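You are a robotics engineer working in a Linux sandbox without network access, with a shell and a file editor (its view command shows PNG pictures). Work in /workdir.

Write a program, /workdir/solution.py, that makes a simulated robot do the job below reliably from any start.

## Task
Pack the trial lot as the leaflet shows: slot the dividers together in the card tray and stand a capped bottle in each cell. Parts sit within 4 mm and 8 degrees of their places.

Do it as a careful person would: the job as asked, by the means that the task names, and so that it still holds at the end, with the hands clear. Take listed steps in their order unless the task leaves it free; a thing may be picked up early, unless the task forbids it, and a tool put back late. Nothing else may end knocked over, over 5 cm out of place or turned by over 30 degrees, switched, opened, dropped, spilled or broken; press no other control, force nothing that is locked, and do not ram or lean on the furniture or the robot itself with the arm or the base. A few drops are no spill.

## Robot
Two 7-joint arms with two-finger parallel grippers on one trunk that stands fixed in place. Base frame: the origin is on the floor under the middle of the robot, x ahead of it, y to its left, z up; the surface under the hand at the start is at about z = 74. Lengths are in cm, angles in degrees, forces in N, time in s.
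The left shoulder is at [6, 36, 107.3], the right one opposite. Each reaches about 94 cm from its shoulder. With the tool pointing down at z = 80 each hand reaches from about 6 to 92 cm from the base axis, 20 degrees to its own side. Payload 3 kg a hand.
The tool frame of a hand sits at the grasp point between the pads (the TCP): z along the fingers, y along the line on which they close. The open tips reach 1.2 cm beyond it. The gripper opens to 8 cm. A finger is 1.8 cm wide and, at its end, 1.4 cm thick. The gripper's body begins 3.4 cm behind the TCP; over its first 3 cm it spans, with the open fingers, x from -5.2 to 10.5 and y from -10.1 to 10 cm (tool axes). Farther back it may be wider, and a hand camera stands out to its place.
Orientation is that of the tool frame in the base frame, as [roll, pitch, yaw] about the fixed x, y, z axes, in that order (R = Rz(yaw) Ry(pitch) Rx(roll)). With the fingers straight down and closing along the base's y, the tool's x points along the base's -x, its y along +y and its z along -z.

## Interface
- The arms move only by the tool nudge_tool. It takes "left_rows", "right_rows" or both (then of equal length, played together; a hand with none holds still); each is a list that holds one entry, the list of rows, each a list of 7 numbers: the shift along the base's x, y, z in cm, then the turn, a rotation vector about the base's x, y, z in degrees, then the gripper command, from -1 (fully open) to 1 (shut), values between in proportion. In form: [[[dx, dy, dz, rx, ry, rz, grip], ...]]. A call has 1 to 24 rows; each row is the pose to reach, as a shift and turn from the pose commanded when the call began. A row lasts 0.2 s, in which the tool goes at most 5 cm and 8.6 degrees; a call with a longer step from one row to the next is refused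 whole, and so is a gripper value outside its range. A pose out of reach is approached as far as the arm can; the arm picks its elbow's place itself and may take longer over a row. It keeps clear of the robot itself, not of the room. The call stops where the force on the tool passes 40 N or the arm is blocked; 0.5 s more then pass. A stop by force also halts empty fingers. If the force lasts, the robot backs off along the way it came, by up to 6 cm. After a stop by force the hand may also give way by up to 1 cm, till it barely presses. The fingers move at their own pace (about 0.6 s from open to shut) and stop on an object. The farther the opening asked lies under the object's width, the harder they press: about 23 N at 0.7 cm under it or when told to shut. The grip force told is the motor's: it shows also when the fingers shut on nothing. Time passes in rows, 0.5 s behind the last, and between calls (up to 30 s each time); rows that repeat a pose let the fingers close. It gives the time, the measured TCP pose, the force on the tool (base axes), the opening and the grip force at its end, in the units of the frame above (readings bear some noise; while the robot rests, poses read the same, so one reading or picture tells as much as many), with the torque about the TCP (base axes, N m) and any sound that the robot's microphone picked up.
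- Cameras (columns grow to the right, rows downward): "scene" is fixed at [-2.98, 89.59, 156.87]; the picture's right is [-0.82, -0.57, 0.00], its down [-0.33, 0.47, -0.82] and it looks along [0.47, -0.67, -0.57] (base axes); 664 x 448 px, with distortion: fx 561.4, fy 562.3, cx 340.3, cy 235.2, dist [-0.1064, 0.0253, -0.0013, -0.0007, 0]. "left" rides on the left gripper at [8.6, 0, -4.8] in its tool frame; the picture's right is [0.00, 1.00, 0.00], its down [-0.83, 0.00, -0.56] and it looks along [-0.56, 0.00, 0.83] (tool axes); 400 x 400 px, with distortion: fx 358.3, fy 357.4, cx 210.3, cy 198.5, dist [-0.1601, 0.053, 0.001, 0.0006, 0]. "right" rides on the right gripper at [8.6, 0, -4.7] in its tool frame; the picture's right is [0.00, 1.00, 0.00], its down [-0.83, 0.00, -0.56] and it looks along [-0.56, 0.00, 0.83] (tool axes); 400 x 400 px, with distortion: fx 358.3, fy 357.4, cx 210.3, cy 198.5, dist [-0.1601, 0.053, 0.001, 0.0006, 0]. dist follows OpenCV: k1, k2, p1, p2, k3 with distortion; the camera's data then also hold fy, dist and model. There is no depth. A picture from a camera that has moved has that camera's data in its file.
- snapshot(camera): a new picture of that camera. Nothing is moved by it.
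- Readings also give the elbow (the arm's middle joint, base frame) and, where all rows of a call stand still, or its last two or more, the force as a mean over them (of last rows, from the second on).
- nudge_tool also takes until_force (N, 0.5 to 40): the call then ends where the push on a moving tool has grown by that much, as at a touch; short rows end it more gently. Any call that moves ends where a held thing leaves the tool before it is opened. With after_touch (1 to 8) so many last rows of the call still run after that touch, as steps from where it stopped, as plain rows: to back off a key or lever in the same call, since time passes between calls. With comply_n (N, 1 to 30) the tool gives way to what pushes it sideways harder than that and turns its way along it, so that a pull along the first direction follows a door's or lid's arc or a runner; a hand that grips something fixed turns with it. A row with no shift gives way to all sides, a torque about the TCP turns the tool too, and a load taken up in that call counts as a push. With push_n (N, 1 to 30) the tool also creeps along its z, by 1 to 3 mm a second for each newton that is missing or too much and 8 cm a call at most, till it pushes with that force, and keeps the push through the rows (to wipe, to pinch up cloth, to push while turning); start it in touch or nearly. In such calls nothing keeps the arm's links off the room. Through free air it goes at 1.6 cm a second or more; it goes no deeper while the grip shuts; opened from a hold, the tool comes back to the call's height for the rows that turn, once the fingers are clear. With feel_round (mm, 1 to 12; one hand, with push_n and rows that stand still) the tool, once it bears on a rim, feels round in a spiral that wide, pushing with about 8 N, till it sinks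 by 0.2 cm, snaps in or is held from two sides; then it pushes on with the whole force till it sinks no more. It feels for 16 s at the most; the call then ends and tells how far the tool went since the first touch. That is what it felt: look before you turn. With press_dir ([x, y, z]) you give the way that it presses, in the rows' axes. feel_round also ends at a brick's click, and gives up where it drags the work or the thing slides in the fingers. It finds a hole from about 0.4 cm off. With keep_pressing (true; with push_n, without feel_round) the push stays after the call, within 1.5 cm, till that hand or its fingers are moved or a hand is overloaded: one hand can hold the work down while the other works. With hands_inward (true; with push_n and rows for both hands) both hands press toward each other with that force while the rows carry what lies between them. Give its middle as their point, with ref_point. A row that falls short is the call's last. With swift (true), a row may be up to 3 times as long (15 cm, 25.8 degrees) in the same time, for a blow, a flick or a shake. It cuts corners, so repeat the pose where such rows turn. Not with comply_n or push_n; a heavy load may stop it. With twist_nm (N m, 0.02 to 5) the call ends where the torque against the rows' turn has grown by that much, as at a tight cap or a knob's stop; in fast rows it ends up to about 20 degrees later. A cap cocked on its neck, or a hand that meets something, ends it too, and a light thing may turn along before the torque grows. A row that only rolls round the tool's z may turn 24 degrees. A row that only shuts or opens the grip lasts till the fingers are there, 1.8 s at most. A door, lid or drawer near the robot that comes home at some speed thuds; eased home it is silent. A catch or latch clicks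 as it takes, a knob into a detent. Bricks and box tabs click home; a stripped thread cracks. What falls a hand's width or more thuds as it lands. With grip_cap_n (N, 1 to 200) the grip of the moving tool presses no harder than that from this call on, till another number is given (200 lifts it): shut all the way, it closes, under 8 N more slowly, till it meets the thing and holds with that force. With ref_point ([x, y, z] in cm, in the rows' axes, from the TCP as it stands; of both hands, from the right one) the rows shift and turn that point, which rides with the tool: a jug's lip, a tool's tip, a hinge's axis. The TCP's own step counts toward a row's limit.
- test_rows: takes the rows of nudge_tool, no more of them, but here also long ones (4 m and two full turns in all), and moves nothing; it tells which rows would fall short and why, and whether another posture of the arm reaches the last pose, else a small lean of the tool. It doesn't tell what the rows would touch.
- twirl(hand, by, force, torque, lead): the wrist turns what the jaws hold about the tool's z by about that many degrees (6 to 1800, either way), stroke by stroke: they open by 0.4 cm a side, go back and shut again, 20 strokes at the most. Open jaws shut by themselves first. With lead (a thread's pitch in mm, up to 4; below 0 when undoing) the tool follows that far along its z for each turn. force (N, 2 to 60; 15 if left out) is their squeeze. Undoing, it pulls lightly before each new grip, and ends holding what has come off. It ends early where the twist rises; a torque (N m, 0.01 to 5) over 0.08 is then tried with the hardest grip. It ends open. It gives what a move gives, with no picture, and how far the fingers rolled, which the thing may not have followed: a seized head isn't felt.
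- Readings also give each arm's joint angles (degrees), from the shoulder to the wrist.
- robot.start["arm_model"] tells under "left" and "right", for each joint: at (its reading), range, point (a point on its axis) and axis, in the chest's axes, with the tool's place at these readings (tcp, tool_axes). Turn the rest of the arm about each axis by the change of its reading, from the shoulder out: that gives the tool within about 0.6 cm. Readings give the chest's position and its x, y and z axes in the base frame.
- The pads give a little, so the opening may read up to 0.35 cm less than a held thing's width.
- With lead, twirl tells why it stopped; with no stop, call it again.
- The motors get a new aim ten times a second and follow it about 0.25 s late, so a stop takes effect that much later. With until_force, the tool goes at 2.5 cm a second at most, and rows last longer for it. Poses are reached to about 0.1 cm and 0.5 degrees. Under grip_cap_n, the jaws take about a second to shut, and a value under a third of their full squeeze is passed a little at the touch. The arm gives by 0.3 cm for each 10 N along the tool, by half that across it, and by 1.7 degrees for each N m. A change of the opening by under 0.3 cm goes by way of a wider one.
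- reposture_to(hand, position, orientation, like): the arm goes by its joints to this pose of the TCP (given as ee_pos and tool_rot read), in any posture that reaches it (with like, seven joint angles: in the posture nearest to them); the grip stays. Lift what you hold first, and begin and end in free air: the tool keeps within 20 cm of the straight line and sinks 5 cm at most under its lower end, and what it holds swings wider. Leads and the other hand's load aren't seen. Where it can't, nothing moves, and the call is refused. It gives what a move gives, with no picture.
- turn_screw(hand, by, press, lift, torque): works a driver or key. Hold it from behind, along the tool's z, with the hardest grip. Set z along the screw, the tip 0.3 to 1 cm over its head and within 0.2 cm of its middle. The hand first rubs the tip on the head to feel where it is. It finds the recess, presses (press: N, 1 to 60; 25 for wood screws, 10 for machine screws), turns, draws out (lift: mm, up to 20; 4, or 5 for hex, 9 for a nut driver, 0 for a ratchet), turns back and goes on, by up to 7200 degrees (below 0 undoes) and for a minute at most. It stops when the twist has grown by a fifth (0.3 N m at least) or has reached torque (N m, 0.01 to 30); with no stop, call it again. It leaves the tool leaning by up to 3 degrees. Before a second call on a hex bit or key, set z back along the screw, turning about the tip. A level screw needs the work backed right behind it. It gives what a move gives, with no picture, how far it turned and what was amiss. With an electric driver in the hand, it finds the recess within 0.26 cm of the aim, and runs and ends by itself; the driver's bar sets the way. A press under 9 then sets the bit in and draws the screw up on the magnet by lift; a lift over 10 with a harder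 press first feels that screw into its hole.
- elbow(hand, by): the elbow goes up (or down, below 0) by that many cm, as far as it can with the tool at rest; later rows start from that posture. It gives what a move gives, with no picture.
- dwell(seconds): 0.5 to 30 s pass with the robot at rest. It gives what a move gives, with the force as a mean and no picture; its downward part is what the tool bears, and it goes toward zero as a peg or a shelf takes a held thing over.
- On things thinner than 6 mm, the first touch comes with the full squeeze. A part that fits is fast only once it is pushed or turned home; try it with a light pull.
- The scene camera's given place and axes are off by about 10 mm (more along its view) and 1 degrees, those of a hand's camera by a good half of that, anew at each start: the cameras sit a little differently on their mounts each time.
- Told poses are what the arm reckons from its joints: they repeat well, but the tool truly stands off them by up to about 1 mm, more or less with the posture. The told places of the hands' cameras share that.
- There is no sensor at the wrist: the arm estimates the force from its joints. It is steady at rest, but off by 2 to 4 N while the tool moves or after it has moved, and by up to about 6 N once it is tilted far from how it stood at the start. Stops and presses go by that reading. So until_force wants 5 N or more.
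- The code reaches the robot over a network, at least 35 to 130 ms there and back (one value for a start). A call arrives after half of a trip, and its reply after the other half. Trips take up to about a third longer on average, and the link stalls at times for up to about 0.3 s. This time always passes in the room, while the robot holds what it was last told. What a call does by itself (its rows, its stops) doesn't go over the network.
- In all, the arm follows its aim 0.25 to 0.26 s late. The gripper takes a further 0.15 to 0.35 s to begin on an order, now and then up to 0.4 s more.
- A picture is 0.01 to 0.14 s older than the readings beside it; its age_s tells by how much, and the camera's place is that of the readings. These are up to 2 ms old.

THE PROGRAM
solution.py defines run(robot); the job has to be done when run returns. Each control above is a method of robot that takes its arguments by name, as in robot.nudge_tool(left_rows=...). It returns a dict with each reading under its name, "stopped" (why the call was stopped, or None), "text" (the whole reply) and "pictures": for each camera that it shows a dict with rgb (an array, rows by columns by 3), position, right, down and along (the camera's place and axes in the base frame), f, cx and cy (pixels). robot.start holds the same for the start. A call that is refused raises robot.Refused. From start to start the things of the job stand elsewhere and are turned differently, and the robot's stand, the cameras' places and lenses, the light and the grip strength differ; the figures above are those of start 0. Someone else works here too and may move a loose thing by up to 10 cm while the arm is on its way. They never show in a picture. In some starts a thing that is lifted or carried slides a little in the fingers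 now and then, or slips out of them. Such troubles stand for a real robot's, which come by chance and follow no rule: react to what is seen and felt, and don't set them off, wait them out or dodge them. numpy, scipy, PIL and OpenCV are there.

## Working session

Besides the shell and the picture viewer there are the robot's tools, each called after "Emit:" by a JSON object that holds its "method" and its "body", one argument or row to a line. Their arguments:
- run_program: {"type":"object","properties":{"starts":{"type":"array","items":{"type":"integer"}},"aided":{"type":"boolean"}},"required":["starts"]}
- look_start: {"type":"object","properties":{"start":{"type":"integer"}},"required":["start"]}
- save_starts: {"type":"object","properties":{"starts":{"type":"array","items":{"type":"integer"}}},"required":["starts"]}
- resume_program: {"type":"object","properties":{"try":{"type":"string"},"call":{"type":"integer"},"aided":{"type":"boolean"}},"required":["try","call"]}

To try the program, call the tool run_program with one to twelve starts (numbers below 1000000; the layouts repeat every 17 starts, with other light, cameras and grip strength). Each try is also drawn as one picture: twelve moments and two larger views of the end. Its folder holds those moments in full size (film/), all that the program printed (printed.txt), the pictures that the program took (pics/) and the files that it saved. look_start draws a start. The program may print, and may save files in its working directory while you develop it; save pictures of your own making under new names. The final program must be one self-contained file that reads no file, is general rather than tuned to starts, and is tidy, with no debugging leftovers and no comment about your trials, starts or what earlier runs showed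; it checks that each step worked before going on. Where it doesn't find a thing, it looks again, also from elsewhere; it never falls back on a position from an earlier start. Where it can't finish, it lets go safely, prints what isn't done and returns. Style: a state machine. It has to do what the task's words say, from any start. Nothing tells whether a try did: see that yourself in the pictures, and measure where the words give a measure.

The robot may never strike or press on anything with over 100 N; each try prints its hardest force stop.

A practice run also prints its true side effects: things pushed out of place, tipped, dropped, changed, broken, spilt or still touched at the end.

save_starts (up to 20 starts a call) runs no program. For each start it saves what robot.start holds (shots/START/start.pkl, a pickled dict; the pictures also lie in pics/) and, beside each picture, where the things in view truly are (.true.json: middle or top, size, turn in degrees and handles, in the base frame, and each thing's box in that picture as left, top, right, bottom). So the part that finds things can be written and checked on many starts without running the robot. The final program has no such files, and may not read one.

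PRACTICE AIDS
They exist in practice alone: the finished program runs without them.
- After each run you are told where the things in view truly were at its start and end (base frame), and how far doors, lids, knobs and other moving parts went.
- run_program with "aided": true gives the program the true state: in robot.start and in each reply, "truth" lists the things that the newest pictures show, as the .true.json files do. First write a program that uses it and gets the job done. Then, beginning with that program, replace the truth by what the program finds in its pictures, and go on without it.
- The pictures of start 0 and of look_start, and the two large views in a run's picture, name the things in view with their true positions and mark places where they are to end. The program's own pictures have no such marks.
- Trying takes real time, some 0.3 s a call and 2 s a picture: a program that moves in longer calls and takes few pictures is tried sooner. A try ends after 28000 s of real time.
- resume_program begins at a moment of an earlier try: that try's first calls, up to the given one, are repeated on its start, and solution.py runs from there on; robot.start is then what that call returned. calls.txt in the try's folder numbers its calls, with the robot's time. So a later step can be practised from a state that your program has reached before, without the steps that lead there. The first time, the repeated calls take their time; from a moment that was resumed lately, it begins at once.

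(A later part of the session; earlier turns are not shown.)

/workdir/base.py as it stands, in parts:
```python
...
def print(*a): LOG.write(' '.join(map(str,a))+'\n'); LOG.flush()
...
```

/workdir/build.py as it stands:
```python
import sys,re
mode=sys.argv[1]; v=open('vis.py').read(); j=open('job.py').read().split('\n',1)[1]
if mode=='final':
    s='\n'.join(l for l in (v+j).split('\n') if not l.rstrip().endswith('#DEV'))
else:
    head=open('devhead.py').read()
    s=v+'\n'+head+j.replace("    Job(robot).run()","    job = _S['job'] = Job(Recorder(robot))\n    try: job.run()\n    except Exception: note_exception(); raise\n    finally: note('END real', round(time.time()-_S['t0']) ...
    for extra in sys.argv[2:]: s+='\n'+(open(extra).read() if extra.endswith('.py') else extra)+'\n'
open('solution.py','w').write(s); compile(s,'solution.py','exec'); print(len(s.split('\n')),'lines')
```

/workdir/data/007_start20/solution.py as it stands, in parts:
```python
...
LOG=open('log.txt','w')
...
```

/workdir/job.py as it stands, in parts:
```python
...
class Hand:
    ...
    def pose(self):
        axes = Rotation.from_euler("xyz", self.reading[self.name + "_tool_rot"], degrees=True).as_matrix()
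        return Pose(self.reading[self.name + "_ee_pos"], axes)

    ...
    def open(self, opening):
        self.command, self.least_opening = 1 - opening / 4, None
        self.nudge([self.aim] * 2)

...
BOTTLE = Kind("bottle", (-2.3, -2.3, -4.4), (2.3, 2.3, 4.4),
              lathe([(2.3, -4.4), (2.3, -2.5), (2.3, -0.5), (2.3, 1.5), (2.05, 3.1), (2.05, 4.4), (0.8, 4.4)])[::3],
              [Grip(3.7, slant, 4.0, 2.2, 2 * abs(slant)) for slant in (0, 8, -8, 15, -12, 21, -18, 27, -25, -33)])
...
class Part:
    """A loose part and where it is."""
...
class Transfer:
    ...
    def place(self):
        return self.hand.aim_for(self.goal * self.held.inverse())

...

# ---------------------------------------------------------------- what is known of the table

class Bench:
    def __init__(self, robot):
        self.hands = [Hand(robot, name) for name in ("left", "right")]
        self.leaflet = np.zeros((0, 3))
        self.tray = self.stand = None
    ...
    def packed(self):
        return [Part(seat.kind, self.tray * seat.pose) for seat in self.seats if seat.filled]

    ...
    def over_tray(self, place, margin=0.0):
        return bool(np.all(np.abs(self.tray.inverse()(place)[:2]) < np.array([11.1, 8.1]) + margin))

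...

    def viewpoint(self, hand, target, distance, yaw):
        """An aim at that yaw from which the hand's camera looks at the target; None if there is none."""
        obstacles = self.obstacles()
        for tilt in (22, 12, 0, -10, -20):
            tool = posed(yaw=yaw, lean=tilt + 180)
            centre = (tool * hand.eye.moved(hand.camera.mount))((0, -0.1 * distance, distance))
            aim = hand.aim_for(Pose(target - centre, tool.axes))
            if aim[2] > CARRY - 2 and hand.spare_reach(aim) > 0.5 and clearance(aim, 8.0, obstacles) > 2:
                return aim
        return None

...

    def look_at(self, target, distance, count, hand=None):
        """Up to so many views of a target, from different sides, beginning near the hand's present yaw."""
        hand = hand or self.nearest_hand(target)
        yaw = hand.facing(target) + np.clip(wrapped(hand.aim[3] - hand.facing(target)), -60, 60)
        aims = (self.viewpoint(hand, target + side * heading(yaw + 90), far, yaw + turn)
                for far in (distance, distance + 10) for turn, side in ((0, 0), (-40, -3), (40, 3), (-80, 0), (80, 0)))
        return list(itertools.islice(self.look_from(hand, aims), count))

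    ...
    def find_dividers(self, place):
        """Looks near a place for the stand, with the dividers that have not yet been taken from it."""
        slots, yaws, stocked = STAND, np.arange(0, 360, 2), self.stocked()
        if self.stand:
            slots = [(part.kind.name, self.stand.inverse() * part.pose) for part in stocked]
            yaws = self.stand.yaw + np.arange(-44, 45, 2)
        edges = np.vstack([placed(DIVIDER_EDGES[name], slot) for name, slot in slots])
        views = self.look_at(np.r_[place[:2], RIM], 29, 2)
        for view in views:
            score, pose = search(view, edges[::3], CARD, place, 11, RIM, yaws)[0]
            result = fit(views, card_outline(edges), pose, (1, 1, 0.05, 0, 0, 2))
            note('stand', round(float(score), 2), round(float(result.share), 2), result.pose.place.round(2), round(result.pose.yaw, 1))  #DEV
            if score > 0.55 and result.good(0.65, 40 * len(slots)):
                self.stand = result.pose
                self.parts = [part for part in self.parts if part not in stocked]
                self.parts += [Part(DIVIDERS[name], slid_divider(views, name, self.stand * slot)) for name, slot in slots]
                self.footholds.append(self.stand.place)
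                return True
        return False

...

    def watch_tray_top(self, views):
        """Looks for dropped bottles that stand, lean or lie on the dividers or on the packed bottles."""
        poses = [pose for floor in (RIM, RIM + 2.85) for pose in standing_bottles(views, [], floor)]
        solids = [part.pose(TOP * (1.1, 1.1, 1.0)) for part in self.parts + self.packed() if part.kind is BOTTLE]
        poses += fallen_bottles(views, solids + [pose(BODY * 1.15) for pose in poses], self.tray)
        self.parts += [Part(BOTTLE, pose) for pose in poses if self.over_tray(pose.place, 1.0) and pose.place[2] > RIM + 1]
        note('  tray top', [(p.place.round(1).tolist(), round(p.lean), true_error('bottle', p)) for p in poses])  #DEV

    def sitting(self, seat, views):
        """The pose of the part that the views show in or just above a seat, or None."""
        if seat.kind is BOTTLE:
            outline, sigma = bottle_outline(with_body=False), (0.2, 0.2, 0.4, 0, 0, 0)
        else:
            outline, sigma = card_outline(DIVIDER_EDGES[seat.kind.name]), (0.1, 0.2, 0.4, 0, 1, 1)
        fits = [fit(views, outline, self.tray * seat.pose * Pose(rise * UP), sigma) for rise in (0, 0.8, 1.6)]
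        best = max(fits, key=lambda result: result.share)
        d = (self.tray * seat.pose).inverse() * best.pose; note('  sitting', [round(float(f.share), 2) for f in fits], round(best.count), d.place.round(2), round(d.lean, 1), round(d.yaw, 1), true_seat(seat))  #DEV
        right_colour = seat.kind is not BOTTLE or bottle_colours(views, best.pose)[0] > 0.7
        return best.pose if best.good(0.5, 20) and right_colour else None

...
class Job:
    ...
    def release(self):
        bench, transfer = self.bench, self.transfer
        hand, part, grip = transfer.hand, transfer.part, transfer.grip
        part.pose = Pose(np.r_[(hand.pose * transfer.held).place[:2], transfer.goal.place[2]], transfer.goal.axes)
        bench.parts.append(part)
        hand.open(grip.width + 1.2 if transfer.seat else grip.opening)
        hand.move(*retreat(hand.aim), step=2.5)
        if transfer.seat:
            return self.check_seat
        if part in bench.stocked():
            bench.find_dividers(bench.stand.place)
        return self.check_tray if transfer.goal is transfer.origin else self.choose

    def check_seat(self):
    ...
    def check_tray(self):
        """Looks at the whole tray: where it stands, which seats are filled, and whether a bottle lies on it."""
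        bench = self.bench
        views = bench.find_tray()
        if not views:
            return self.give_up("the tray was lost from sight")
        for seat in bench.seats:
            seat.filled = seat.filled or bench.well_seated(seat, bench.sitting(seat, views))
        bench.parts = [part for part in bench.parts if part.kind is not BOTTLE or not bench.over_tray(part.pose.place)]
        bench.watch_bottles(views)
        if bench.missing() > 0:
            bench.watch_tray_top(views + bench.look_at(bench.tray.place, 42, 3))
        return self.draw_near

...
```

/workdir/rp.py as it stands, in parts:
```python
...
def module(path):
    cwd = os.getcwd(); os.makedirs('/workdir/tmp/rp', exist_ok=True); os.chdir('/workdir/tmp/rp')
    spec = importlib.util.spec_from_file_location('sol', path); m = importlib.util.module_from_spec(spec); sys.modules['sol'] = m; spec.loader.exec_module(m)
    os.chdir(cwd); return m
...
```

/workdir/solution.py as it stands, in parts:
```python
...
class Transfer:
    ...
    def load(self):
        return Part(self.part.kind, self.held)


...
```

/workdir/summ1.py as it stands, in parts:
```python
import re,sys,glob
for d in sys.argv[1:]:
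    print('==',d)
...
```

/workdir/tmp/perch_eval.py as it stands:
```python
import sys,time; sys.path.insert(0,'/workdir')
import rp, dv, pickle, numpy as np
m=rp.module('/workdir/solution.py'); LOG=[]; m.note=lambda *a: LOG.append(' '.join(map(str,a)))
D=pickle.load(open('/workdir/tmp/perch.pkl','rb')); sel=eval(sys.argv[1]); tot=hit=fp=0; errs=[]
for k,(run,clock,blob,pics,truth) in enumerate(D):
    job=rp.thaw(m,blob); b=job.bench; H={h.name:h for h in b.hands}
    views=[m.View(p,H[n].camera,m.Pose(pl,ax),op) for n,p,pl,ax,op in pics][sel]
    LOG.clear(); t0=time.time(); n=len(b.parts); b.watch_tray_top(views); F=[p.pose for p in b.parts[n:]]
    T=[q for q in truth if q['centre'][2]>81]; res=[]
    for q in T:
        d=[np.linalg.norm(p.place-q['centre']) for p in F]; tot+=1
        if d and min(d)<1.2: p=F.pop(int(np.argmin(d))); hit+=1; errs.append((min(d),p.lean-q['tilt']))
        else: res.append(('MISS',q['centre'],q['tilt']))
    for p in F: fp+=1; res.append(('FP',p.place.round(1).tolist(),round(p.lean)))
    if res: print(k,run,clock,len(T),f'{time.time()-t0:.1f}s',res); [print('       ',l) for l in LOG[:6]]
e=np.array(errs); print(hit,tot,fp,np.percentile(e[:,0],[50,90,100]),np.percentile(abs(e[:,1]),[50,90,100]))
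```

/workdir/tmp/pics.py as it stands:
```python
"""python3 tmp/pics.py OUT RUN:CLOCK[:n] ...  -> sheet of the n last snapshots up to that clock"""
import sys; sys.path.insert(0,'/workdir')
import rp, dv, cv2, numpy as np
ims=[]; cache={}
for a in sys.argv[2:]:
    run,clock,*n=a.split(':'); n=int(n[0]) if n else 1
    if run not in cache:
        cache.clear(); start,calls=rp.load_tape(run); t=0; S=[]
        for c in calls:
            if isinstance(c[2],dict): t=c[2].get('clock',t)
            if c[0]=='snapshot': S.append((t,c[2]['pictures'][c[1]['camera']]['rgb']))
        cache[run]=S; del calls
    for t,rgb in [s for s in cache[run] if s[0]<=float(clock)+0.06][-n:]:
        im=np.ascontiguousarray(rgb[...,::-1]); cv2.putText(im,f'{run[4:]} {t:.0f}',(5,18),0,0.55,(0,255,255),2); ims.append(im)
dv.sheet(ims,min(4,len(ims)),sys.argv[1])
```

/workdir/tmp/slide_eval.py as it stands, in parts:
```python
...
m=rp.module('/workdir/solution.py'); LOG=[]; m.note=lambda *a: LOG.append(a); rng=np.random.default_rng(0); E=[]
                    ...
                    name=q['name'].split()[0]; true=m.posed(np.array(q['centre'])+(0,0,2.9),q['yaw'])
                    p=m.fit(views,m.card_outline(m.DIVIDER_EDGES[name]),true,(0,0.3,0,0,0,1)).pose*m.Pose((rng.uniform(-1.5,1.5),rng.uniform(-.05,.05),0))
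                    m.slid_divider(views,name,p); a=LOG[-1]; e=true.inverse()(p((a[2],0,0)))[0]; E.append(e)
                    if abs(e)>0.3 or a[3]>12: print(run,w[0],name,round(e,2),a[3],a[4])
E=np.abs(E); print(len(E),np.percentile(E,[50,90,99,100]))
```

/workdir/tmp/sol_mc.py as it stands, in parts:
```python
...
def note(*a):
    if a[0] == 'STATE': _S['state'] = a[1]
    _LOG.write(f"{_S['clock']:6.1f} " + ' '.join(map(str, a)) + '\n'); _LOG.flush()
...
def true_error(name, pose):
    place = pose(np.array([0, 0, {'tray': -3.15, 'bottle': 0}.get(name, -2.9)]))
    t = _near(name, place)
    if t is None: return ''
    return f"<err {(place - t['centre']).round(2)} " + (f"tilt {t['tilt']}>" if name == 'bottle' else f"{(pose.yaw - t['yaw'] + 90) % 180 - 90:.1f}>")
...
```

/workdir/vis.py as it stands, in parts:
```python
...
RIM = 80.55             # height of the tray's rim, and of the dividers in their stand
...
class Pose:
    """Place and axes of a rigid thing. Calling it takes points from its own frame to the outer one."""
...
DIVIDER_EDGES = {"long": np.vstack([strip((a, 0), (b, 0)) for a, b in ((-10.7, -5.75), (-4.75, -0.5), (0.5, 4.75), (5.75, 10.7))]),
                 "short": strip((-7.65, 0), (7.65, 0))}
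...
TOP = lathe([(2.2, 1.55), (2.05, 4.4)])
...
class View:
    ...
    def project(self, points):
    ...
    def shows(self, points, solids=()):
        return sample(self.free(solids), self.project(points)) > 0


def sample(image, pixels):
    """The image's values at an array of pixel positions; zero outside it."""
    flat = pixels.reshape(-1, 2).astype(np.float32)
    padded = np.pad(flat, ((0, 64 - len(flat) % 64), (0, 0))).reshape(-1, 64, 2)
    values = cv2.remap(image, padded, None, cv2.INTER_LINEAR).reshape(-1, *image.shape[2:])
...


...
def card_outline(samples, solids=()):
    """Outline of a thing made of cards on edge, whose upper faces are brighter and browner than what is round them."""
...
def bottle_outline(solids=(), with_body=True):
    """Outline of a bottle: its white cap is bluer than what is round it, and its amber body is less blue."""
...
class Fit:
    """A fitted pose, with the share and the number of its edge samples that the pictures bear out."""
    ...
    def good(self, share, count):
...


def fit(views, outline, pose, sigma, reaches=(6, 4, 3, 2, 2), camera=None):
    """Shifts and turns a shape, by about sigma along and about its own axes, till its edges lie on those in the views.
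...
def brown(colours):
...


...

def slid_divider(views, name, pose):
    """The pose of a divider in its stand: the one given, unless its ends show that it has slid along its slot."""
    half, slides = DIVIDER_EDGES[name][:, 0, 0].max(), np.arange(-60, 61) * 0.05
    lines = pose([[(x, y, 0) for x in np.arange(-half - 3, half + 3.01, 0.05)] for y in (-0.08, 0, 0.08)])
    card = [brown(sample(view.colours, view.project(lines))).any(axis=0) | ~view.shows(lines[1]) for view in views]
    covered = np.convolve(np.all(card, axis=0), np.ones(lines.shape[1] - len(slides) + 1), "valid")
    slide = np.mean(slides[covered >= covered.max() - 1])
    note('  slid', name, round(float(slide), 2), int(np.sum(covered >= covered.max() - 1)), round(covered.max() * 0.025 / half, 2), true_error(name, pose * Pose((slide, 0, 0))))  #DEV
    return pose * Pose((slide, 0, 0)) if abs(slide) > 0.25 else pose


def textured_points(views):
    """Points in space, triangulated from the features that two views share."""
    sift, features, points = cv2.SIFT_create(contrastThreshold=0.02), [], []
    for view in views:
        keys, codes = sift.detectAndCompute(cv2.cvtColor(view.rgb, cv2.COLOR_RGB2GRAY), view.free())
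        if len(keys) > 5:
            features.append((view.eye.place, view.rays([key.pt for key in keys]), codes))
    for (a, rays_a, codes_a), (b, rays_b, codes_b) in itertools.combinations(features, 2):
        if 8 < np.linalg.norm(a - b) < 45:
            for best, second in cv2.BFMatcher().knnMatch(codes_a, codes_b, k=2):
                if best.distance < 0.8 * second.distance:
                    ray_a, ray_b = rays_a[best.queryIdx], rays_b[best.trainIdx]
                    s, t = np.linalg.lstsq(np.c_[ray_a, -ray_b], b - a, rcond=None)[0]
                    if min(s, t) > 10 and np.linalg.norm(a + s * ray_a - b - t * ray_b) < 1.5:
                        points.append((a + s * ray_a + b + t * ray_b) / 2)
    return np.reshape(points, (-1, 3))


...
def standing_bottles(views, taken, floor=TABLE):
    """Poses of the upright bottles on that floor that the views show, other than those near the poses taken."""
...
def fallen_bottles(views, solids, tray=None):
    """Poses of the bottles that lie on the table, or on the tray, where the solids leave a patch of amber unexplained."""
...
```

```bash
cd /workdir && python3 - <<'E'
s=open('vis.py').read()
old=s[s.index('def slid_divider'):s.index('def textured_points')]
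new='''def slid_divider(views, name, pose):
    """The pose of a divider in its stand: the one given, unless its ends show that it has slid along its slot."""
    half, slides = DIVIDER_EDGES[name][:, 0, 0].max(), np.arange(-60, 61) * 0.05
    lines = pose([[(x, y, 0) for x in np.arange(-half - 3, half + 3.01, 0.05)] for y in (-0.08, 0, 0.08)])
    card = [brown(sample(view.colours, view.project(lines))).any(axis=0) | ~view.shows(lines[1]) for view in views]
    covered = 0.05 * np.convolve(np.all(card, axis=0), np.ones(lines.shape[1] - len(slides) + 1), "valid")
    best = slides[covered > covered.max() - 0.07]
    slide = np.clip(0, best[0] + 0.2, best[-1] - 0.2) if np.ptp(best) > 0.4 else best.mean()
    plain = abs(slide) > 0.25 and covered.max() - covered[len(slides) // 2] > 0.6 * (abs(slide) - 0.1)
    note('  slid', name, round(float(slide * plain), 2), len(best), round(covered.max() * 0.5 / half, 2), true_error(name, pose * Pose((slide * plain, 0, 0))))  #DEV
    return pose * Pose((slide, 0, 0)) if plain else pose


'''
open('vis.py','w').write(s.replace(old,new))
s=open('tmp/slide_eval.py').read()
s=s.replace("p=m.fit(views,m.card_outline(m.DIVIDER_EDGES[name]),true,(0,0.3,0,0,0,1)).pose*m.Pose((rng.uniform(-1.5,1.5),rng.uniform(-.05,.05),0))",
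"p0=m.fit(views,m.card_outline(m.DIVIDER_EDGES[name]),true,(0,0.3,0,0,0,1)).pose; off=rng.uniform(-1.5,1.5); p=p0*m.Pose((off,rng.uniform(-.05,.05),0))\n                    m.slid_divider(views,name,p0*m.Pose((rng.uniform(-.08,.08),rng.uniform(-.05,.05),0)))\n                    if LOG[-1][2]: print('FALSE MOVE',run,w[0],LOG[-1][:5])")
s=s.replace("if abs(e)>0.3 or a[3]>12: print(run,w[0],name,round(e,2),a[3],a[4])","if abs(e)>0.35: print(run,w[0],name,round(off,2),round(e,2),a[3],a[4])")
open('tmp/slide_eval.py','w').write(s)
E
python3 build.py dev && time python3 tmp/slide_eval.py
```

```text
1706 lines
013_start2 120.7 long 0.36 0.36 11 0.85
015_start1 128.2 short 0.58 0.58 18 0.95
FALSE MOVE 015_start12 371.0 ('  slid', 'short', -0.3, 59, np.float64(1.0))
015_start8 140.4 short -1.13 -1.13 10 0.98
FALSE MOVE 015_start8 140.4 ('  slid', 'short', -0.35, 58, np.float64(1.0))
015_start8 140.4 short -0.98 -0.98 78 1.0
FALSE MOVE 015_start8 140.4 ('  slid', 'long', -0.35, 58, np.float64(0.98))
199 [0.08288993 0.22323208 0.58988588 1.1266888 ]
real	0m7.392s
user	0m5.864s
sys	0m1.245s
```

```bash
cd /workdir && python3 - <<'E'
s=open('vis.py').read()
s=s.replace("slide = np.clip(0, best[0] + 0.2, best[-1] - 0.2) if np.ptp(best) > 0.4 else best.mean()","slide = np.clip(0, best[0], best[-1]) if np.ptp(best) > 0.8 else best.mean()")
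s=s.replace("> 0.6 * (abs(slide) - 0.1)","> 0.5 * abs(slide)")
open('vis.py','w').write(s)
E
python3 build.py dev && time python3 tmp/slide_eval.py; grep -h ' stand ' runs/015_start*/log.txt runs/013_start*/log.txt | awk '{print $3,$4}' | sort | head -40 | tr '\n' ';'
```

```text
1706 lines
013_start2 120.7 short -0.4 -0.4 17 0.96
013_start2 120.7 long 0.36 0.36 11 0.85
014_start13 123.7 short 0.52 0.52 13 0.97
014_start16 122.8 short -0.41 -0.41 19 0.95
014_start6 128.1 short 0.59 0.59 15 0.96
014_start6 128.1 short -0.41 -0.41 14 0.96
015_start1 128.2 short 0.58 0.58 18 0.95
015_start12 323.6 short 0.37 0.37 12 0.97
015_start16 188.8 short 0.39 0.39 11 0.98
015_start5 126.9 short -1.25 -0.4 31 0.9
015_start7 122.9 short -0.5 -0.5 17 0.95
015_start8 140.4 short -1.13 -1.13 10 0.98
015_start8 140.4 short -0.98 -0.98 78 1.0
015_start9 121.5 long -0.43 -0.43 12 0.98
199 [0.07150195 0.28104077 0.59632881 1.1266888 ]
0.69 0.99;0.73 0.73;0.74 0.72;0.8 0.64;0.8 0.98;0.81 0.63;0.81 0.63;0.83 0.64;0.88 0.72;0.92 0.96;0.93 0.83;0.93 0.93;0.96 0.93;0.96 0.97;0.97 0.93;0.97 0.95;0.97 0.96;0.97 0.98;0.97 0.98;0.97 0.98;0.97 0.98;0.97 0.99;0.97 0.99;0.98 0.9;0.98 0.96;0.98 0.96;0.98 0.97;0.98 0.98;0.98 0.98;0.98 0.98;0.98 0.98;0.98 0.99;0.98 0.99;0.98 0.99;0.99 0.95;0.99 0.98;0.99 0.99;0.99 0.99;0.99 1.0;stand [-0.9;
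real	0m7.310s
user	0m5.346s
sys	0m1.830s
```

```bash
cd /workdir && python3 - <<'E'
s=open('vis.py').read()
a=s.index("    slide = np.clip(0, best[0], best[-1])"); b=s.index("    note('  slid'")
s=s[:a]+'''    least = np.clip(0, best[0], best[-1])
    slide = least if np.ptp(best) > 1.2 else best.mean()        # with an end out of sight, many slides look alike
    plain = abs(slide) > 0.25 and covered.max() - covered[len(slides) // 2] > 0.07 + 0.5 * abs(least)
'''+s[b:]
open('vis.py','w').write(s)
E
python3 build.py dev && time python3 tmp/slide_eval.py; grep -n ' stand ' runs/015_start*/log.txt runs/013_start*/log.txt | awk '$5<0.8' | cut -c1-150
```

```text
1707 lines
015_start1 128.2 short 0.58 0.58 18 0.95
015_start5 126.9 short -1.25 -0.4 31 0.9
015_start8 140.4 short -1.13 -1.13 10 0.98
015_start8 140.4 short -0.98 -0.98 78 1.0
199 [0.06329866 0.19413127 0.58988588 1.1266888 ]
runs/015_start5/log.txt:151: 277.4 stand 0.8 0.64 [67.79 35.49 80.54] -59.7
runs/015_start5/log.txt:152: 277.4 stand 0.83 0.64 [67.79 35.49 80.54] -59.7
runs/015_start5/log.txt:206: 339.6 stand 0.81 0.63 [66.81 37.16 80.53] -60.7
runs/015_start5/log.txt:207: 339.6 stand 0.81 0.63 [66.81 37.16 80.53] -60.7
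runs/015_start5/log.txt:264: 399.6 stand 0.73 0.73 [68.26 34.86 80.6 ] -60.0
runs/015_start5/log.txt:337: 480.8 stand 0.74 0.72 [67.7  35.78 80.55] -59.6
runs/015_start6/log.txt:104: 223.3 stand 0.88 0.72 [61.34 42.67 80.46] -84.9
real	0m7.423s
user	0m6.815s
sys	0m0.692s
```

```bash
cd /workdir && sed -n 118,215p runs/015_start5/log.txt | grep -v 'pic ' | cut -c1-170; python3 tmp/pics.py tmp/a.png 015_start5:277.4:2 015_start5:339.6:2
```

```text
 224.8 PLAN 3 left short seat [ 0.   0.  -0.9] [64.2, 34.7, 79.7, -60.8, -0.0, 0.0] [58.7, 5.8, 79.4, -4.7, -0.0, 0.0]
 224.8 STATE approach
 230.2   sight [0.92, 0.92] False [-0.13 -0.08  0.  ] 0.0 <err [-0.17 -0.03 -0.02] -0.5>
 232.0   sight [0.78, 0.78] False [ 0.03 -0.01  0.  ] 0.0 <err [-0.15 -0.04 -0.02] -0.6>
 232.0 STATE grasp
 236.6   gripped 0.27 [ 0.01  0.   -0.03  0.3  -0.1  -0.1 ]
 236.6 STATE lift
 239.6 STATE carry
 243.0   pads 1.0 [ 0.   -0.03  0.  ]
 243.0 fit_tray 0.87 475 [ 0.01 -0.01] 0.11 <err [-0.18 -0.01 -0.  ] 0.4>
 243.0 STATE lower
 243.0 INJECT offset (-0.8, 0, 0)
 245.0   entry [ 0.06  0.06  7.99  0.21 -0.2  -0.1 ] <err [-0.11  0.01 -0.06] -0.4>
 247.3     TEXT left [58.   5.8 85.1 -4.5  0.2 -0.1] [-0.7, -0.4, 0.9] 0.27 ["stopped in row 8 (left hand): the force on the tool changed by as much as was asked; the com
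 248.9     TEXT left [58.   5.9 84.6 -4.4 -0.3  0.1] [1.0, 0.7, -1.1] 0.27 ["stopped in row 4 (left hand): the force on the tool changed by as much as was asked; the comm
 250.2     TEXT left [58.   5.9 84.  -4.5  0.2  0.1] [-1.2, 1.0, 0.5] 0.27 ["stopped in row 4 (left hand): the force on the tool changed by as much as was asked; the comm
 251.6     TEXT left [57.9  5.9 83.6 -4.5 -0.1  0. ] [1.4, 1.0, -0.4] 0.27 ["stopped in row 4 (left hand): the force on the tool changed by as much as was asked; the comm
 252.8     TEXT left [58.   5.9 83.4 -4.5 -0.1  0. ] [0.1, 0.1, 3.8] 0.27 ["stopped in row 3 (left hand): the force on the tool changed by as much as was asked; the comma
 252.8   lowered 4.18 [ 0.1  -0.    4.03  0.11 -0.1   0.  ]
 255.2 SETBACK put_back a part does not go into its place
 255.2 STATE put_back
 255.2 STATE carry
 258.7 STATE lower
 260.3   entry [ 0.03 -0.04  7.98 -0.5  -0.4  -0.2 ] <err [ 0.15 -0.38 -0.14] -0.0>
 264.5     TEXT left [ 64.1  34.5  81.5 -60.5   0.    0.3] [-1.1, -0.7, 1.0] 0.27 ["stopped in row 18 (left hand): the force on the tool changed by as much as was asked; 
 265.7     TEXT left [ 64.   34.6  81.4 -60.5  -0.   -0.3] [-1.0, 0.9, 1.2] 0.27 ["stopped in row 3 (left hand): the force on the tool changed by as much as was asked; th
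 268.1   lowered 0.23 [ 0.07  0.04  0.07  0.2  -0.5   0.4 ]
 268.1 STATE release
 277.4 stand 0.8 0.64 [67.79 35.49 80.54] -59.7
 277.4 stand 0.83 0.64 [67.79 35.49 80.54] -59.7
 277.4 STATE check_tray
 283.6 fit_tray 0.93 1222 [-0.19 -0.  ] 0.02 <err [-0.09  0.1  -0.  ] 0.4>
 283.6   sitting [0.1, 0.1, 0.1] 17 [0.02 0.33 1.95] 0.1 0.1 <true [0.4  5.2  0.05] tilt 0>
 283.6   sitting [0.09, 0.09, 0.09] 15 [-0.    0.15  1.6 ] 0.0 0.3 <true [ 0.86 10.43  0.05] tilt 0>
 283.6   sitting [0.27, 0.27, 0.28] 32 [0.19 0.22 1.42] 0.0 0.0 <true [ 8.97 -7.69 -0.5 ] tilt 4>
 283.6   sitting [0.19, 0.21, 0.2] 25 [-0.24  0.13  0.87] 0.0 0.0 <true [ 9.43 -2.46 -0.5 ] tilt 4>
 283.6   sitting [0.22, 0.25, 0.23] 29 [-0.18  0.08  0.76] 0.0 0.0 <true [ 9.89  2.77 -0.5 ] tilt 4>
 283.6   sitting [0.29, 0.29, 0.31] 37 [0.33 0.14 0.94] 0.0 0.0 <true [10.35  8.   -0.5 ] tilt 4>
 283.6   sitting [0.29, 0.26, 0.27] 34 [ 0.43 -0.46  0.41] 0.0 0.0 <true [14.21 -8.15 -0.5 ] tilt 4>
 283.6   sitting [0.17, 0.26, 0.26] 31 [ 0.5  -0.41  0.94] 0.0 0.0 <true [14.67 -2.92 -0.5 ] tilt 4>
 283.6   sitting [0.18, 0.22, 0.22] 26 [-0.13 -0.35  1.74] 0.0 0.0 <true [15.13  2.32 -0.5 ] tilt 4>
 283.6   sitting [0.29, 0.32, 0.31] 38 [ 0.2  -0.44  0.6 ] 0.0 0.0 <true [ -8.41 -14.65  -0.6 ] tilt 0>
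 283.6   sitting [0.23, 0.23, 0.24] 29 [ 0.15 -0.19  1.55] 0.0 0.0 <true [-13.55 -12.8   -0.6 ] tilt 0>
 283.6   sitting [0.23, 0.23, 0.25] 30 [ 0.44 -0.18  1.51] 0.0 0.0 <true [-13.09  -7.57  -0.6 ] tilt 0>
 283.6   sitting [0.11, 0.12, 0.13] 15 [ 0.01 -0.16  1.45] 0.0 0.0 <true [-12.63  -2.34  -0.6 ] tilt 0>
 283.6   sitting [0.26, 0.26, 0.25] 31 [0.01 0.13 0.1 ] 0.0 0.0 <true [-12.17   2.89  -0.6 ] tilt 0>
 283.6   fallen [36.1  6.2 76.4] 90 0.26 28 [1. 1.]
 283.6   watch [] loose 12 packed 0
 283.6 STATE draw_near
 283.6 STATE choose
 283.6 PLAN 3 left short seat [ 0.   0.  -0.9] [67.3, 36.4, 79.7, -60.8, -0.0, 0.0] [58.7, 5.9, 79.4, -184.6, -0.0, 0.0]
 283.6 STATE approach
 290.0   sight [0.91, 0.91] False [-0.08 -0.05  0.  ] 0.0 <err [-0.68  0.96 -0.02] 0.1>
 291.9   sight [0.93, 0.93] False [0.01 0.01 0.  ] 0.0 <err [-0.67  0.97 -0.02] 0.1>
 291.9 STATE grasp
 296.5   gripped 0.27 [-0.01  0.01  0.02  0.13  0.   -0.  ]
 296.5 STATE lift
 299.5 STATE carry
 304.6   pads 1.0 [-0.    0.03  0.  ]
 304.6 fit_tray 0.97 519 [-0.05 -0.01] 0.03 <err [-0.09  0.05 -0.  ] 0.4>
 304.6 STATE lower
 306.3   entry [-0.01 -0.01  8.04 -0.34  0.1  -0.2 ] <err [ 1.01 -0.16 -0.01] 0.1>
 309.3     TEXT left [  58.8    5.8   83.9 -184.8   -0.3   -0.1] [0.3, -0.5, 3.0] 0.27 ["stopped in row 12 (left hand): the force on the tool changed by as much as was as
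 310.8     TEXT left [  58.8    5.9   83.3 -184.7   -0.1    0.2] [-1.4, 1.5, 0.7] 0.27 ["stopped in row 4 (left hand): the force on the tool changed by as much as was ask
 311.9     TEXT left [  58.8    5.8   83.2 -184.7   -0.2    0.2] [0.0, 0.2, 0.1] 0.27 ["stopped in row 3 (left hand): the force on the tool changed by as much as was aske
 311.9   lowered 3.9 [ 0.07 -0.02  3.75 -0.14 -0.2   0.2 ]
 314.3 SETBACK put_back a part does not go into its place
 314.3 STATE put_back
 314.3 STATE carry
 319.4 STATE lower
 321.0   entry [-0.06 -0.02  7.99 -0.17  0.1   0.2 ] <err [-0.84  1.35 -0.53] -0.1>
 325.4     TEXT left [ 67.3  36.4  81.2 -60.1   0.1  -0.3] [-0.6, 1.1, -0.1] 0.27 ["stopped in row 19 (left hand): the force on the tool changed by as much as was asked; 
 326.6     TEXT left [ 67.3  36.3  81.1 -59.8   0.3   0. ] [-1.7, 1.4, -0.8] 0.27 ["stopped in row 3 (left hand): the force on the tool changed by as much as was asked; t
 328.4     TEXT left [ 67.4  36.1  80.7 -59.8   0.1   0.3] [0.5, 1.8, 0.9] 0.27 ["stopped in row 6 (left hand): the force on the tool changed by as much as was asked; the
 330.3   lowered 0.58 [ 0.25 -0.15  0.35  0.03  0.2   0.2 ]
 330.3 STATE release
 339.6 stand 0.81 0.63 [66.81 37.16 80.53] -60.7
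 339.6 stand 0.81 0.63 [66.81 37.16 80.53] -60.7
 339.6 STATE check_tray
 345.8 fit_tray 0.95 1246 [-0.13 -0.07] 0.1 <err [-0.08  0.11 -0.  ] 0.5>
 345.8   sitting [0.04, 0.1, 0.1] 16 [0.03 0.35 1.98] 0.1 -0.1 <true [0.4  5.2  0.05] tilt 1>
 345.8   sitting [0.03, 0.09, 0.1] 16 [0.02 0.1  1.95] 0.1 -0.0 <true [ 0.86 10.43  0.05] tilt 1>
 345.8   sitting [0.27, 0.28, 0.3] 35 [0.17 0.24 1.45] 0.0 0.0 <true [ 9.07 -7.79 -0.5 ] tilt 4>
 345.8   sitting [0.19, 0.21, 0.3] 36 [0.46 0.3  1.61] 0.0 0.0 <true [ 9.53 -2.56 -0.5 ] tilt 4>
```

View /workdir/tmp/a.png

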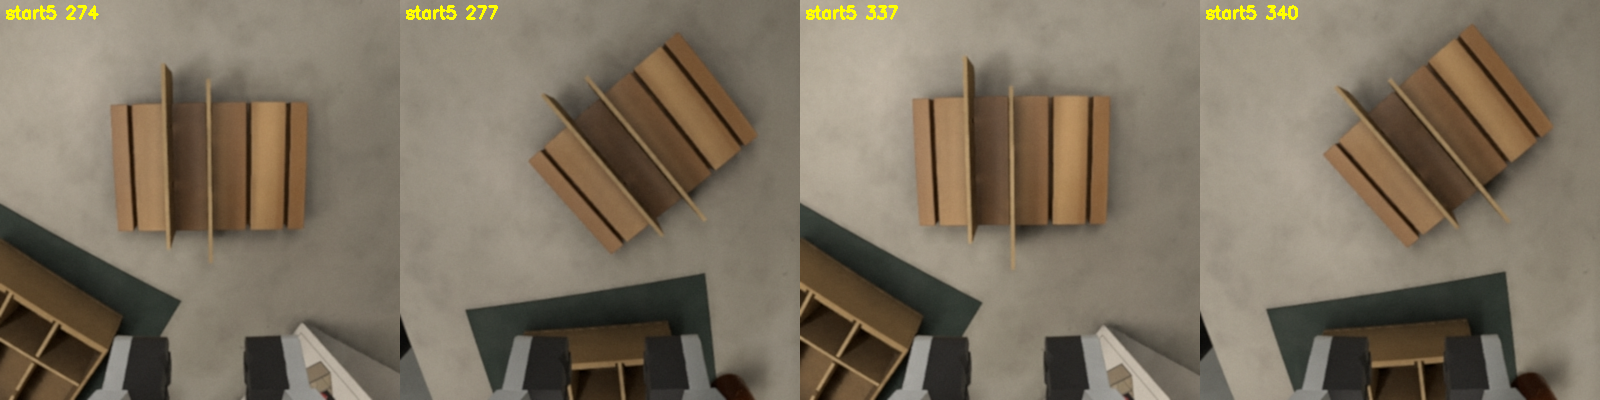

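```bash
cd /workdir && python3 - <<'E'
import sys; sys.path.insert(0,'/workdir')
import rp, pickle, numpy as np
m=rp.module('/workdir/solution.py')
D=pickle.load(open('tmp/perch.pkl','rb')); print(len(D))
for run,clock,blob,pics,truth in D[:6]:
    print(run,clock,[(round(float(np.degrees(np.arccos(-p['along'][2])))),round(p['position'][2])) for n,p,pl,ax,op in pics],[(q['centre'][2],q['tilt']) for q in truth if q['centre'][2]>81])
print(sorted((round(q['centre'][2],1),q['tilt']) for d in D for q in d[4] if q['centre'][2]>81))
print([sum(q['centre'][2]>81 for q in d[4]) for d in D])
E
ls tmp/*.py; grep -n 'tray top' runs/015_start*/log.txt | cut -c1-220
```

```text
50
014_start4 375.5 [(12, 119), (12, 119), (12, 119), (12, 114), (12, 114)] [(82.7, 94)]
014_start4 431.4 [(22, 117), (12, 119), (22, 117), (12, 114), (12, 114)] [(82.7, 94), (82.5, 72)]
014_start4 484.4 [(12, 119), (12, 119), (12, 119), (12, 114), (12, 114)] [(82.4, 96), (82.5, 70), (82.4, 57)]
014_start4 540.4 [(12, 119), (12, 119), (12, 119), (13, 114), (12, 114)] [(82.4, 96), (82.4, 70), (82.4, 57), (84.8, 27)]
014_start5 545.4 [(22, 115), (22, 115), (22, 115), (12, 114), (12, 114)] [(84.8, 0)]
014_start5 598.9 [(22, 115), (22, 115), (22, 115), (12, 114), (12, 114)] [(84.8, 0)]
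[(82.4, 57), (82.4, 57), (82.4, 64), (82.4, 67), (82.4, 67), (82.4, 70), (82.4, 70), (82.4, 96), (82.4, 96), (82.4, 98), (82.4, 98), (82.5, 59), (82.5, 60), (82.5, 62), (82.5, 64), (82.5, 67), (82.5, 70), (82.5, 70), (82.5, 70), (82.5, 71), (82.5, 71), (82.5, 72), (82.5, 74), (82.5, 75), (82.5, 76), (82.5, 77), (82.5, 94), (82.5, 94), (82.6, 49), (82.6, 50), (82.6, 59), (82.6, 61), (82.6, 65), (82.6, 83), (82.6, 83), (82.6, 93), (82.6, 93), (82.7, 90), (82.7, 90), (82.7, 90), (82.7, 91), (82.7, 94), (82.7, 94), (82.7, 95), (82.8, 47), (82.8, 47), (82.9, 31), (82.9, 36), (83.0, 26), (83.1, 41), (83.1, 41), (83.2, 39), (83.2, 39), (83.2, 39), (83.2, 41), (83.2, 52), (83.3, 57), (83.3, 57), (83.3, 58), (83.4, 58), (83.7, 33), (83.7, 33), (83.7, 33), (84.8, 0), (84.8, 0), (84.8, 0), (84.8, 0), (84.8, 27), (87.8, 0), (87.8, 0), (87.8, 0), (87.8, 0)]
[1, 2, 3, 4, 1, 1, 2, 2, 1, 1, 2, 3, 0, 1, 2, 2, 3, 0, 1, 1, 2, 0, 1, 1, 1, 0, 1, 2, 3, 3, 0, 0, 0, 1, 1, 2, 3, 3, 0, 0, 1, 2, 1, 1, 2, 2, 1, 1, 2, 2]
tmp/a.py
tmp/inj_collect.py
tmp/inj_drop.py
tmp/inj_mix.py
tmp/job_v1.py
tmp/job_v2.py
tmp/job_v3.py
tmp/mcdbg.py
tmp/perch_data.py
tmp/perch_eval.py
tmp/pics.py
tmp/res_head.py
tmp/sh14.py
tmp/slide_eval.py
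tmp/smoke.py
tmp/sol_mc.py
tmp/t1.py
tmp/t10.py
tmp/t11.py
tmp/t2.py
tmp/t3.py
tmp/t4.py
tmp/t5.py
tmp/t6.py
tmp/t7.py
tmp/t8.py
tmp/t9.py
tmp/vis_v1.py
tmp/vis_v3.py
tmp/x_ins.py
runs/015_start0/log.txt:385: 538.4   tray top [([61.1, -4.4, 87.9], 0, '<err [ 0.02 -0.16  0.06] tilt 0>')]
runs/015_start0/log.txt:471: 666.4   tray top [([52.7, -2.1, 82.5], 86, '<err [ 0.03 -0.12 -0.22] tilt 90>')]
runs/015_start1/log.txt:284: 445.4   tray top [([65.7, 5.7, 82.0], 88, '<err [ 0.07  0.03 -0.67] tilt 90>')]
runs/015_start1/log.txt:499: 760.5   tray top []
runs/015_start12/log.txt:411: 578.2   tray top [([57.8, -12.8, 85.0], 1, '<err [-0.38  3.12  6.57] tilt 0>'), ([53.3, -16.0, 85.0], 0, '<err [0.23 3.72 6.57] tilt 0>'), ([50.6, -12.6, 85.0], 0, '<err [1.46 3.1  6.56] til
runs/015_start12/log.txt:522: 757.3   tray top [([57.8, -12.7, 85.0], 0, '<err [-0.37  3.17  6.57] tilt 0>'), ([61.8, 1.6, 82.2], 67, '<err [ 0.   -0.1  -0.19] tilt 68>')]
runs/015_start14/log.txt:333: 522.3   tray top [([44.7, -17.6, 85.0], 0, '<err [1.39 2.01 6.56] tilt 1>'), ([54.4, -25.7, 85.0], 0, '<err [0.58 3.   6.57] tilt 0>'), ([60.3, -6.5, 82.3], 69, '<err [ 0.17 -0.02 -0.17] til
runs/015_start14/log.txt:464: 702.8   tray top [([67.1, 1.7, 85.2], 3, '<err [ 0.92  0.47 -2.63] tilt 0>'), ([44.7, -17.6, 85.0], 0, '<err [1.42 1.97 6.57] tilt 1>'), ([66.3, 1.1, 87.8], 0, '<err [ 0.08 -0.07 -0.05] tilt
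runs/015_start16/log.txt:427: 610.9   tray top [([63.2, 9.9, 85.0], 1, '<err [ 0.32 -0.15 -2.76] tilt 0>'), ([62.8, 10.0, 87.9], 1, '<err [-0.07 -0.04  0.14] tilt 0>')]
runs/015_start16/log.txt:556: 827.0   tray top [([50.7, 13.1, 82.3], 68, '<err [-0.15 -0.19 -0.2 ] tilt 69>')]
runs/015_start5/log.txt:472: 645.6   tray top [([65.1, -21.8, 85.0], 0, '<err [-1.52  6.5   6.56] tilt 0>'), ([43.5, -6.1, 84.9], 0, '<err [1.39 2.37 6.54] tilt 0>'), ([50.6, -13.5, 85.0], 0, '<err [0.94 3.16 6.56] tilt 
runs/015_start5/log.txt:701: 979.5   tray top []
runs/015_start5/log.txt:729:1041.4   tray top []
runs/015_start5/log.txt:817:1152.9   tray top []
runs/015_start5/log.txt:883:1204.6   tray top []
runs/015_start5/log.txt:1007:1312.3   tray top [([59.6, 10.5, 87.7], 1, '<err [-0.07  0.04 -0.14] tilt 0>')]
runs/015_start5/log.txt:1084:1402.7   tray top []
runs/015_start5/log.txt:1131:1463.0   tray top []
runs/015_start5/log.txt:1250:1591.7   tray top []
runs/015_start5/log.txt:1295:1653.8   tray top []
runs/015_start5/log.txt:1340:1714.4   tray top []
runs/015_start5/log.txt:1385:1775.3   tray top []
runs/015_start6/log.txt:416: 601.1   tray top []
runs/015_start6/log.txt:449: 663.9   tray top [([47.1, 23.8, 87.8], 1, '<err [-0.01  0.06  0.04] tilt 0>')]
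runs/015_start6/log.txt:549: 817.5   tray top [([38.0, 12.8, 82.4], 64, '<err [-0.08 -0.03 -0.33] tilt 66>')]
runs/015_start7/log.txt:519: 756.6   tray top []
runs/015_start8/log.txt:429: 611.8   tray top [([42.3, 11.9, 84.9], 0, '<err [2.08 0.11 6.55] tilt 0>')]
runs/015_start8/log.txt:467: 678.1   tray top []
runs/015_start8/log.txt:560: 793.9   tray top [([51.4, -11.3, 85.0], 0, '<err [0.51 3.3  6.58] tilt 0>'), ([42.2, 11.9, 84.9], 0, '<err [2.05 0.11 6.55] tilt 0>')]
runs/015_start8/log.txt:710: 999.8   tray top [([51.4, -11.3, 85.0], 0, '<err [0.49 3.34 6.57] tilt 0>'), ([62.7, 15.5, 87.8], 1, '<err [-0.05 -0.13  0.04] tilt 0>')]
runs/015_start9/log.txt:299: 437.0   tray top [([51.2, -12.8, 85.0], 0, '<err [0.2  4.05 6.59] tilt 0>'), ([43.5, -6.0, 85.0], 0, '<err [1.41 3.09 6.56] tilt 0>'), ([57.5, 5.1, 82.4], 61, '<err [ 0.11 -0.04 -0.01] tilt 6
runs/015_start9/log.txt:579: 808.9   tray top []
```

```bash
cd /workdir && python3 - <<'E'
s=open('job.py').read()
def rep(a,b):
    global s
    assert s.count(a)==1,(a,s.count(a)); s=s.replace(a,b)
rep('''    def viewpoint(self, hand, target, distance, yaw):''','''    def viewpoint(self, hand, target, distance, yaw, tilts=STEEP):''')
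rep('''        for tilt in (22, 12, 0, -10, -20):
''','''        for tilt in tilts:
''')
rep('''    def look_at(self, target, distance, count, hand=None):''','''    def look_at(self, target, distance, count, hand=None, tilts=STEEP):''')
rep('''far, yaw + turn)
''','''far, yaw + turn, tilts)
''')
rep('''# ---------------------------------------------------------------- what is known of the table

''','''# ---------------------------------------------------------------- what is known of the table

STEEP, SLANTING = (22, 12, 0, -10, -20), (0, -10, 12, 22)       # tilts of a looking hand, in the order of preference


''')
rep('''            if score > 0.55 and result.good(0.65, 40 * len(slots)):''','''            if score > 0.55 and result.good(0.5 if self.stand else 0.65, 40 * len(slots)):''')
a=s.index('    def watch_tray_top'); b=s.index('    def sitting')
s=s[:a]+'''    def watch_tray_top(self, views):
        """Looks for a dropped bottle that stands, leans or lies on the dividers or on the packed bottles."""
        solids = [part.pose(TOP * (1.1, 1.1, 1.0)) for part in self.parts + self.packed() if part.kind is BOTTLE]
        poses = [pose for floor in (RIM, RIM + 2.85) for pose in standing_bottles(views, [], floor)]
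        fits = [fit(views, bottle_outline(solids), pose, (0.3, 0.3, 0.3, 2, 2, 0))
                for pose in poses + fallen_bottles(views, solids, self.tray)
                if self.over_tray(pose.place, 1.0) and pose.place[2] > RIM + 1]
        best = max(fits, key=lambda result: result.share, default=Fit(None))
        note('  tray top', [(f.pose.place.round(1).tolist(), round(f.pose.lean), round(float(f.share), 2), round(f.count), true_error('bottle', f.pose)) for f in fits])  #DEV
        if best.good(0.45, 50):
            self.parts.append(Part(BOTTLE, best.pose))

'''+s[b:]
rep('''bench.watch_tray_top(views + bench.look_at(bench.tray.place, 42, 3))''','''bench.watch_tray_top(views + bench.look_at(bench.tray.place, 38, 3, tilts=SLANTING))''')
rep('''        return self.check_tray if transfer.goal is transfer.origin else self.choose
''','''        return self.check_tray if transfer.goal is transfer.origin or bench.over_tray(transfer.origin.place) else self.choose
''')
open('job.py','w').write(s)
s=open('tmp/perch_eval.py').read()
s=s[:s.index("    T=[q for q in truth")]+'''    T=[q for q in truth if q['centre'][2]>81]; tot+=bool(T)
    d=[(np.linalg.norm(p.place-q['centre']),p.lean-q['tilt']) for p in F for q in T]
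    ok=d and min(d)[0]<1.2
    if ok: hit+=1; errs.append(min(d))
    print(k,run,clock,len(T),f'{time.time()-t0:.1f}s','ok' if ok else 'FP' if F else 'MISS' if T else '-', '' if ok else [(q['centre'],q['tilt']) for q in T], re.sub(r", '<[^>]*>'|, ''",'',LOG[-1])[10:230],flush=True)
e=np.array(errs); print(hit,tot,np.percentile(e[:,0],[50,90,100]),np.percentile(abs(e[:,1]),[50,90,100]))
'''
open('tmp/perch_eval.py','w').write('import re\n'+s)
E
python3 build.py dev && time timeout 570 python3 tmp/perch_eval.py 'slice(0,5)'
```

```text
1714 lines
0 014_start4 375.5 1 3.7s ok   [([47.7, 0.5, 82.6], 86, 0.68, 410)]
1 014_start4 431.4 2 5.9s ok   [([47.5, 0.4, 82.3], 93, 0.68, 399), ([54.5, 8.3, 82.3], 70, 0.82, 455)]
2 014_start4 484.4 3 8.0s ok   [([46.5, 1.7, 81.8], 81, 0.57, 340), ([52.8, -7.4, 82.5], 57, 0.83, 446), ([54.6, 8.4, 82.3], 69, 0.84, 466)]
3 014_start4 540.4 4 12.0s ok   [([42.9, -3.9, 84.8], 27, 0.85, 428), ([52.8, -7.5, 82.4], 57, 0.82, 444), ([54.6, 8.4, 82.3], 69, 0.86, 428), ([46.7, 1.4, 82.4], 96, 0.6, 314)]
4 014_start5 545.4 1 1.1s ok   [([54.5, 6.0, 85.0], 1, 0.68, 288)]
5 014_start5 598.9 1 4.4s ok   [([54.5, 6.0, 84.6], 1, 0.7, 318)]
6 014_start5 647.5 2 5.3s ok   [([55.4, 12.2, 82.7], 46, 0.77, 281), ([53.3, 1.9, 82.3], 63, 0.67, 387)]
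7 014_start5 696.4 2 5.4s ok   [([55.4, 12.1, 82.7], 47, 0.63, 220), ([53.4, 2.1, 82.6], 65, 0.7, 287)]
8 014_start6 452.4 1 2.2s ok   [([46.9, 23.8, 87.6], 1, 0.93, 235)]
9 014_start6 506.6 1 1.6s ok   [([46.9, 23.7, 87.8], 0, 0.96, 264)]
10 014_start6 559.9 2 2.2s ok   [([48.5, 14.7, 84.8], 0, 0.77, 366), ([46.9, 23.8, 87.7], 0, 0.94, 265)]
11 014_start6 614.0 3 5.1s ok   [([44.6, 16.1, 84.9], 0, 0.75, 338), ([46.9, 23.7, 87.8], 0, 0.94, 292), ([52.2, 17.3, 82.8], 68, 0.71, 399)]
12 014_start7 509.7 0 1.8s - []  []
13 014_start7 619.4 1 2.9s ok   [([52.9, 6.0, 83.7], 33, 0.71, 260)]
14 014_start7 670.2 2 5.1s ok   [([53.6, -4.1, 82.5], 89, 0.63, 366), ([52.9, 6.0, 83.6], 33, 0.77, 290)]
15 014_start7 720.2 2 8.3s ok   [([53.7, -4.2, 82.3], 90, 0.73, 436), ([52.9, 6.0, 83.7], 33, 0.76, 261)]
16 014_start7 773.6 3 8.3s ok   [([53.4, -5.3, 82.6], 87, 0.69, 413), ([53.0, 1.3, 83.1], 39, 0.61, 240), ([53.4, 8.0, 83.0], 51, 0.62, 213)]
17 014_start8 498.4 0 6.3s - []  []
18 014_start8 552.4 1 8.4s ok   [([55.5, 4.6, 82.6], 90, 0.76, 458)]
19 014_start8 604.1 1 8.6s ok   [([55.5, 4.6, 82.6], 89, 0.77, 463)]
20 014_start8 657.1 2 9.7s ok   [([55.5, 4.6, 82.7], 89, 0.75, 418), ([56.7, 15.5, 82.5], 64, 0.79, 457)]
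21 014_start9 525.8 0 6.0s - []  []
22 014_start9 576.0 1 6.8s ok   [([52.4, 5.4, 82.7], 73, 0.71, 408)]
23 014_start9 627.7 1 9.9s ok   [([52.8, 5.4, 82.5], 76, 0.74, 368)]
24 014_start9 671.2 1 10.4s ok   [([52.6, 5.4, 82.4], 75, 0.69, 391)]
25 014_start10 361.2 0 3.2s - []  []
26 014_start10 439.1 1 5.1s ok   [([64.5, 8.8, 82.2], 69, 0.73, 421)]
27 014_start10 492.4 2 9.9s ok   [([63.0, 4.7, 83.1], 40, 0.82, 424), ([64.6, 9.9, 82.2], 62, 0.72, 349)]
28 014_start10 569.6 3 8.9s ok   [([57.5, -1.2, 82.4], 98, 0.73, 416), ([63.2, 4.9, 83.1], 41, 0.79, 414), ([64.7, 10.1, 82.2], 60, 0.69, 314)]
29 014_start10 623.2 3 9.4s ok   [([63.3, 4.9, 82.9], 40, 0.8, 391), ([64.7, 10.1, 82.2], 60, 0.63, 302), ([57.5, -1.2, 82.3], 97, 0.8, 316)]
30 014_start11 346.1 0 1.9s - []  []
31 014_start11 392.6 0 1.0s - []  []
32 014_start11 438.3 0 8.4s - []  []
33 014_start11 483.0 1 5.6s ok   [([52.7, 13.7, 82.3], 63, 0.81, 426)]
34 014_start12 436.7 1 10.8s ok   [([61.4, 8.2, 83.4], 57, 0.67, 184)]
35 014_start12 490.8 2 11.9s ok   [([66.9, 7.1, 83.2], 39, 0.83, 356)]
36 014_start12 543.6 3 5.2s FP [([52.1, 5.8, 82.5], 94), ([66.9, 7.2, 83.2], 39), ([61.3, 8.3, 83.3], 58)]  [([52.1, 5.7, 82.3], 89, 0.6, 347), ([63.6, 6.3, 82.6], 18, 0.61, 310)]
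37 014_start12 596.6 3 5.2s ok   [([51.8, 6.0, 82.4], 90, 0.63, 360), ([63.6, 6.4, 82.8], 18, 0.58, 293)]
38 014_start13 372.9 0 2.4s - []  []
39 014_start13 414.7 0 1.9s - []  []
40 014_start13 456.3 1 6.2s ok   [([35.9, -2.2, 82.5], 63, 0.79, 453)]
41 014_start13 497.9 2 5.9s ok   [([35.8, -2.3, 82.5], 48, 0.78, 363), ([43.8, -6.9, 82.0], 84, 0.62, 306)]
42 014_start15 332.1 1 8.8s ok   [([68.1, -7.7, 82.4], 70, 0.88, 481)]
43 014_start15 374.3 1 8.7s ok   [([57.5, -10.5, 82.7], 84, 0.75, 443), ([68.1, -7.6, 82.5], 70, 0.88, 474)]
44 014_start15 414.3 2 15.2s ok   [([57.1, -10.3, 82.1], 78, 0.65, 334), ([70.8, -16.0, 82.6], 82, 0.74, 447), ([68.1, -7.6, 82.3], 69, 0.89, 486)]
45 014_start15 458.8 2 11.5s ok   [([57.1, -10.3, 82.0], 78, 0.59, 282), ([70.8, -16.1, 82.6], 82, 0.74, 424), ([68.1, -7.6, 82.4], 66, 0.87, 469)]
46 014_start16 375.5 1 3.4s ok   [([60.7, 6.8, 82.5], 72, 0.86, 500)]
47 014_start16 426.9 1 3.1s ok   [([60.6, 6.8, 82.7], 49, 0.81, 434)]
48 014_start16 503.8 2 3.6s ok   [([60.3, 7.0, 82.6], 58, 0.82, 449)]
49 014_start16 557.2 2 7.7s ok   [([60.9, 7.0, 82.5], 58, 0.81, 457), ([66.3, 11.0, 82.8], 37, 0.63, 193)]
40 41 [0.12973177 0.28190315 0.34259149] [0.79715097 1.66759653 7.92627732]
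real	5m15.529s
user	5m12.258s
sys	0m2.246s
```

```bash
cd /workdir && python3 build.py dev tmp/inj_drop.py tmp/inj_mix.py
```

```text
1771 lines
```

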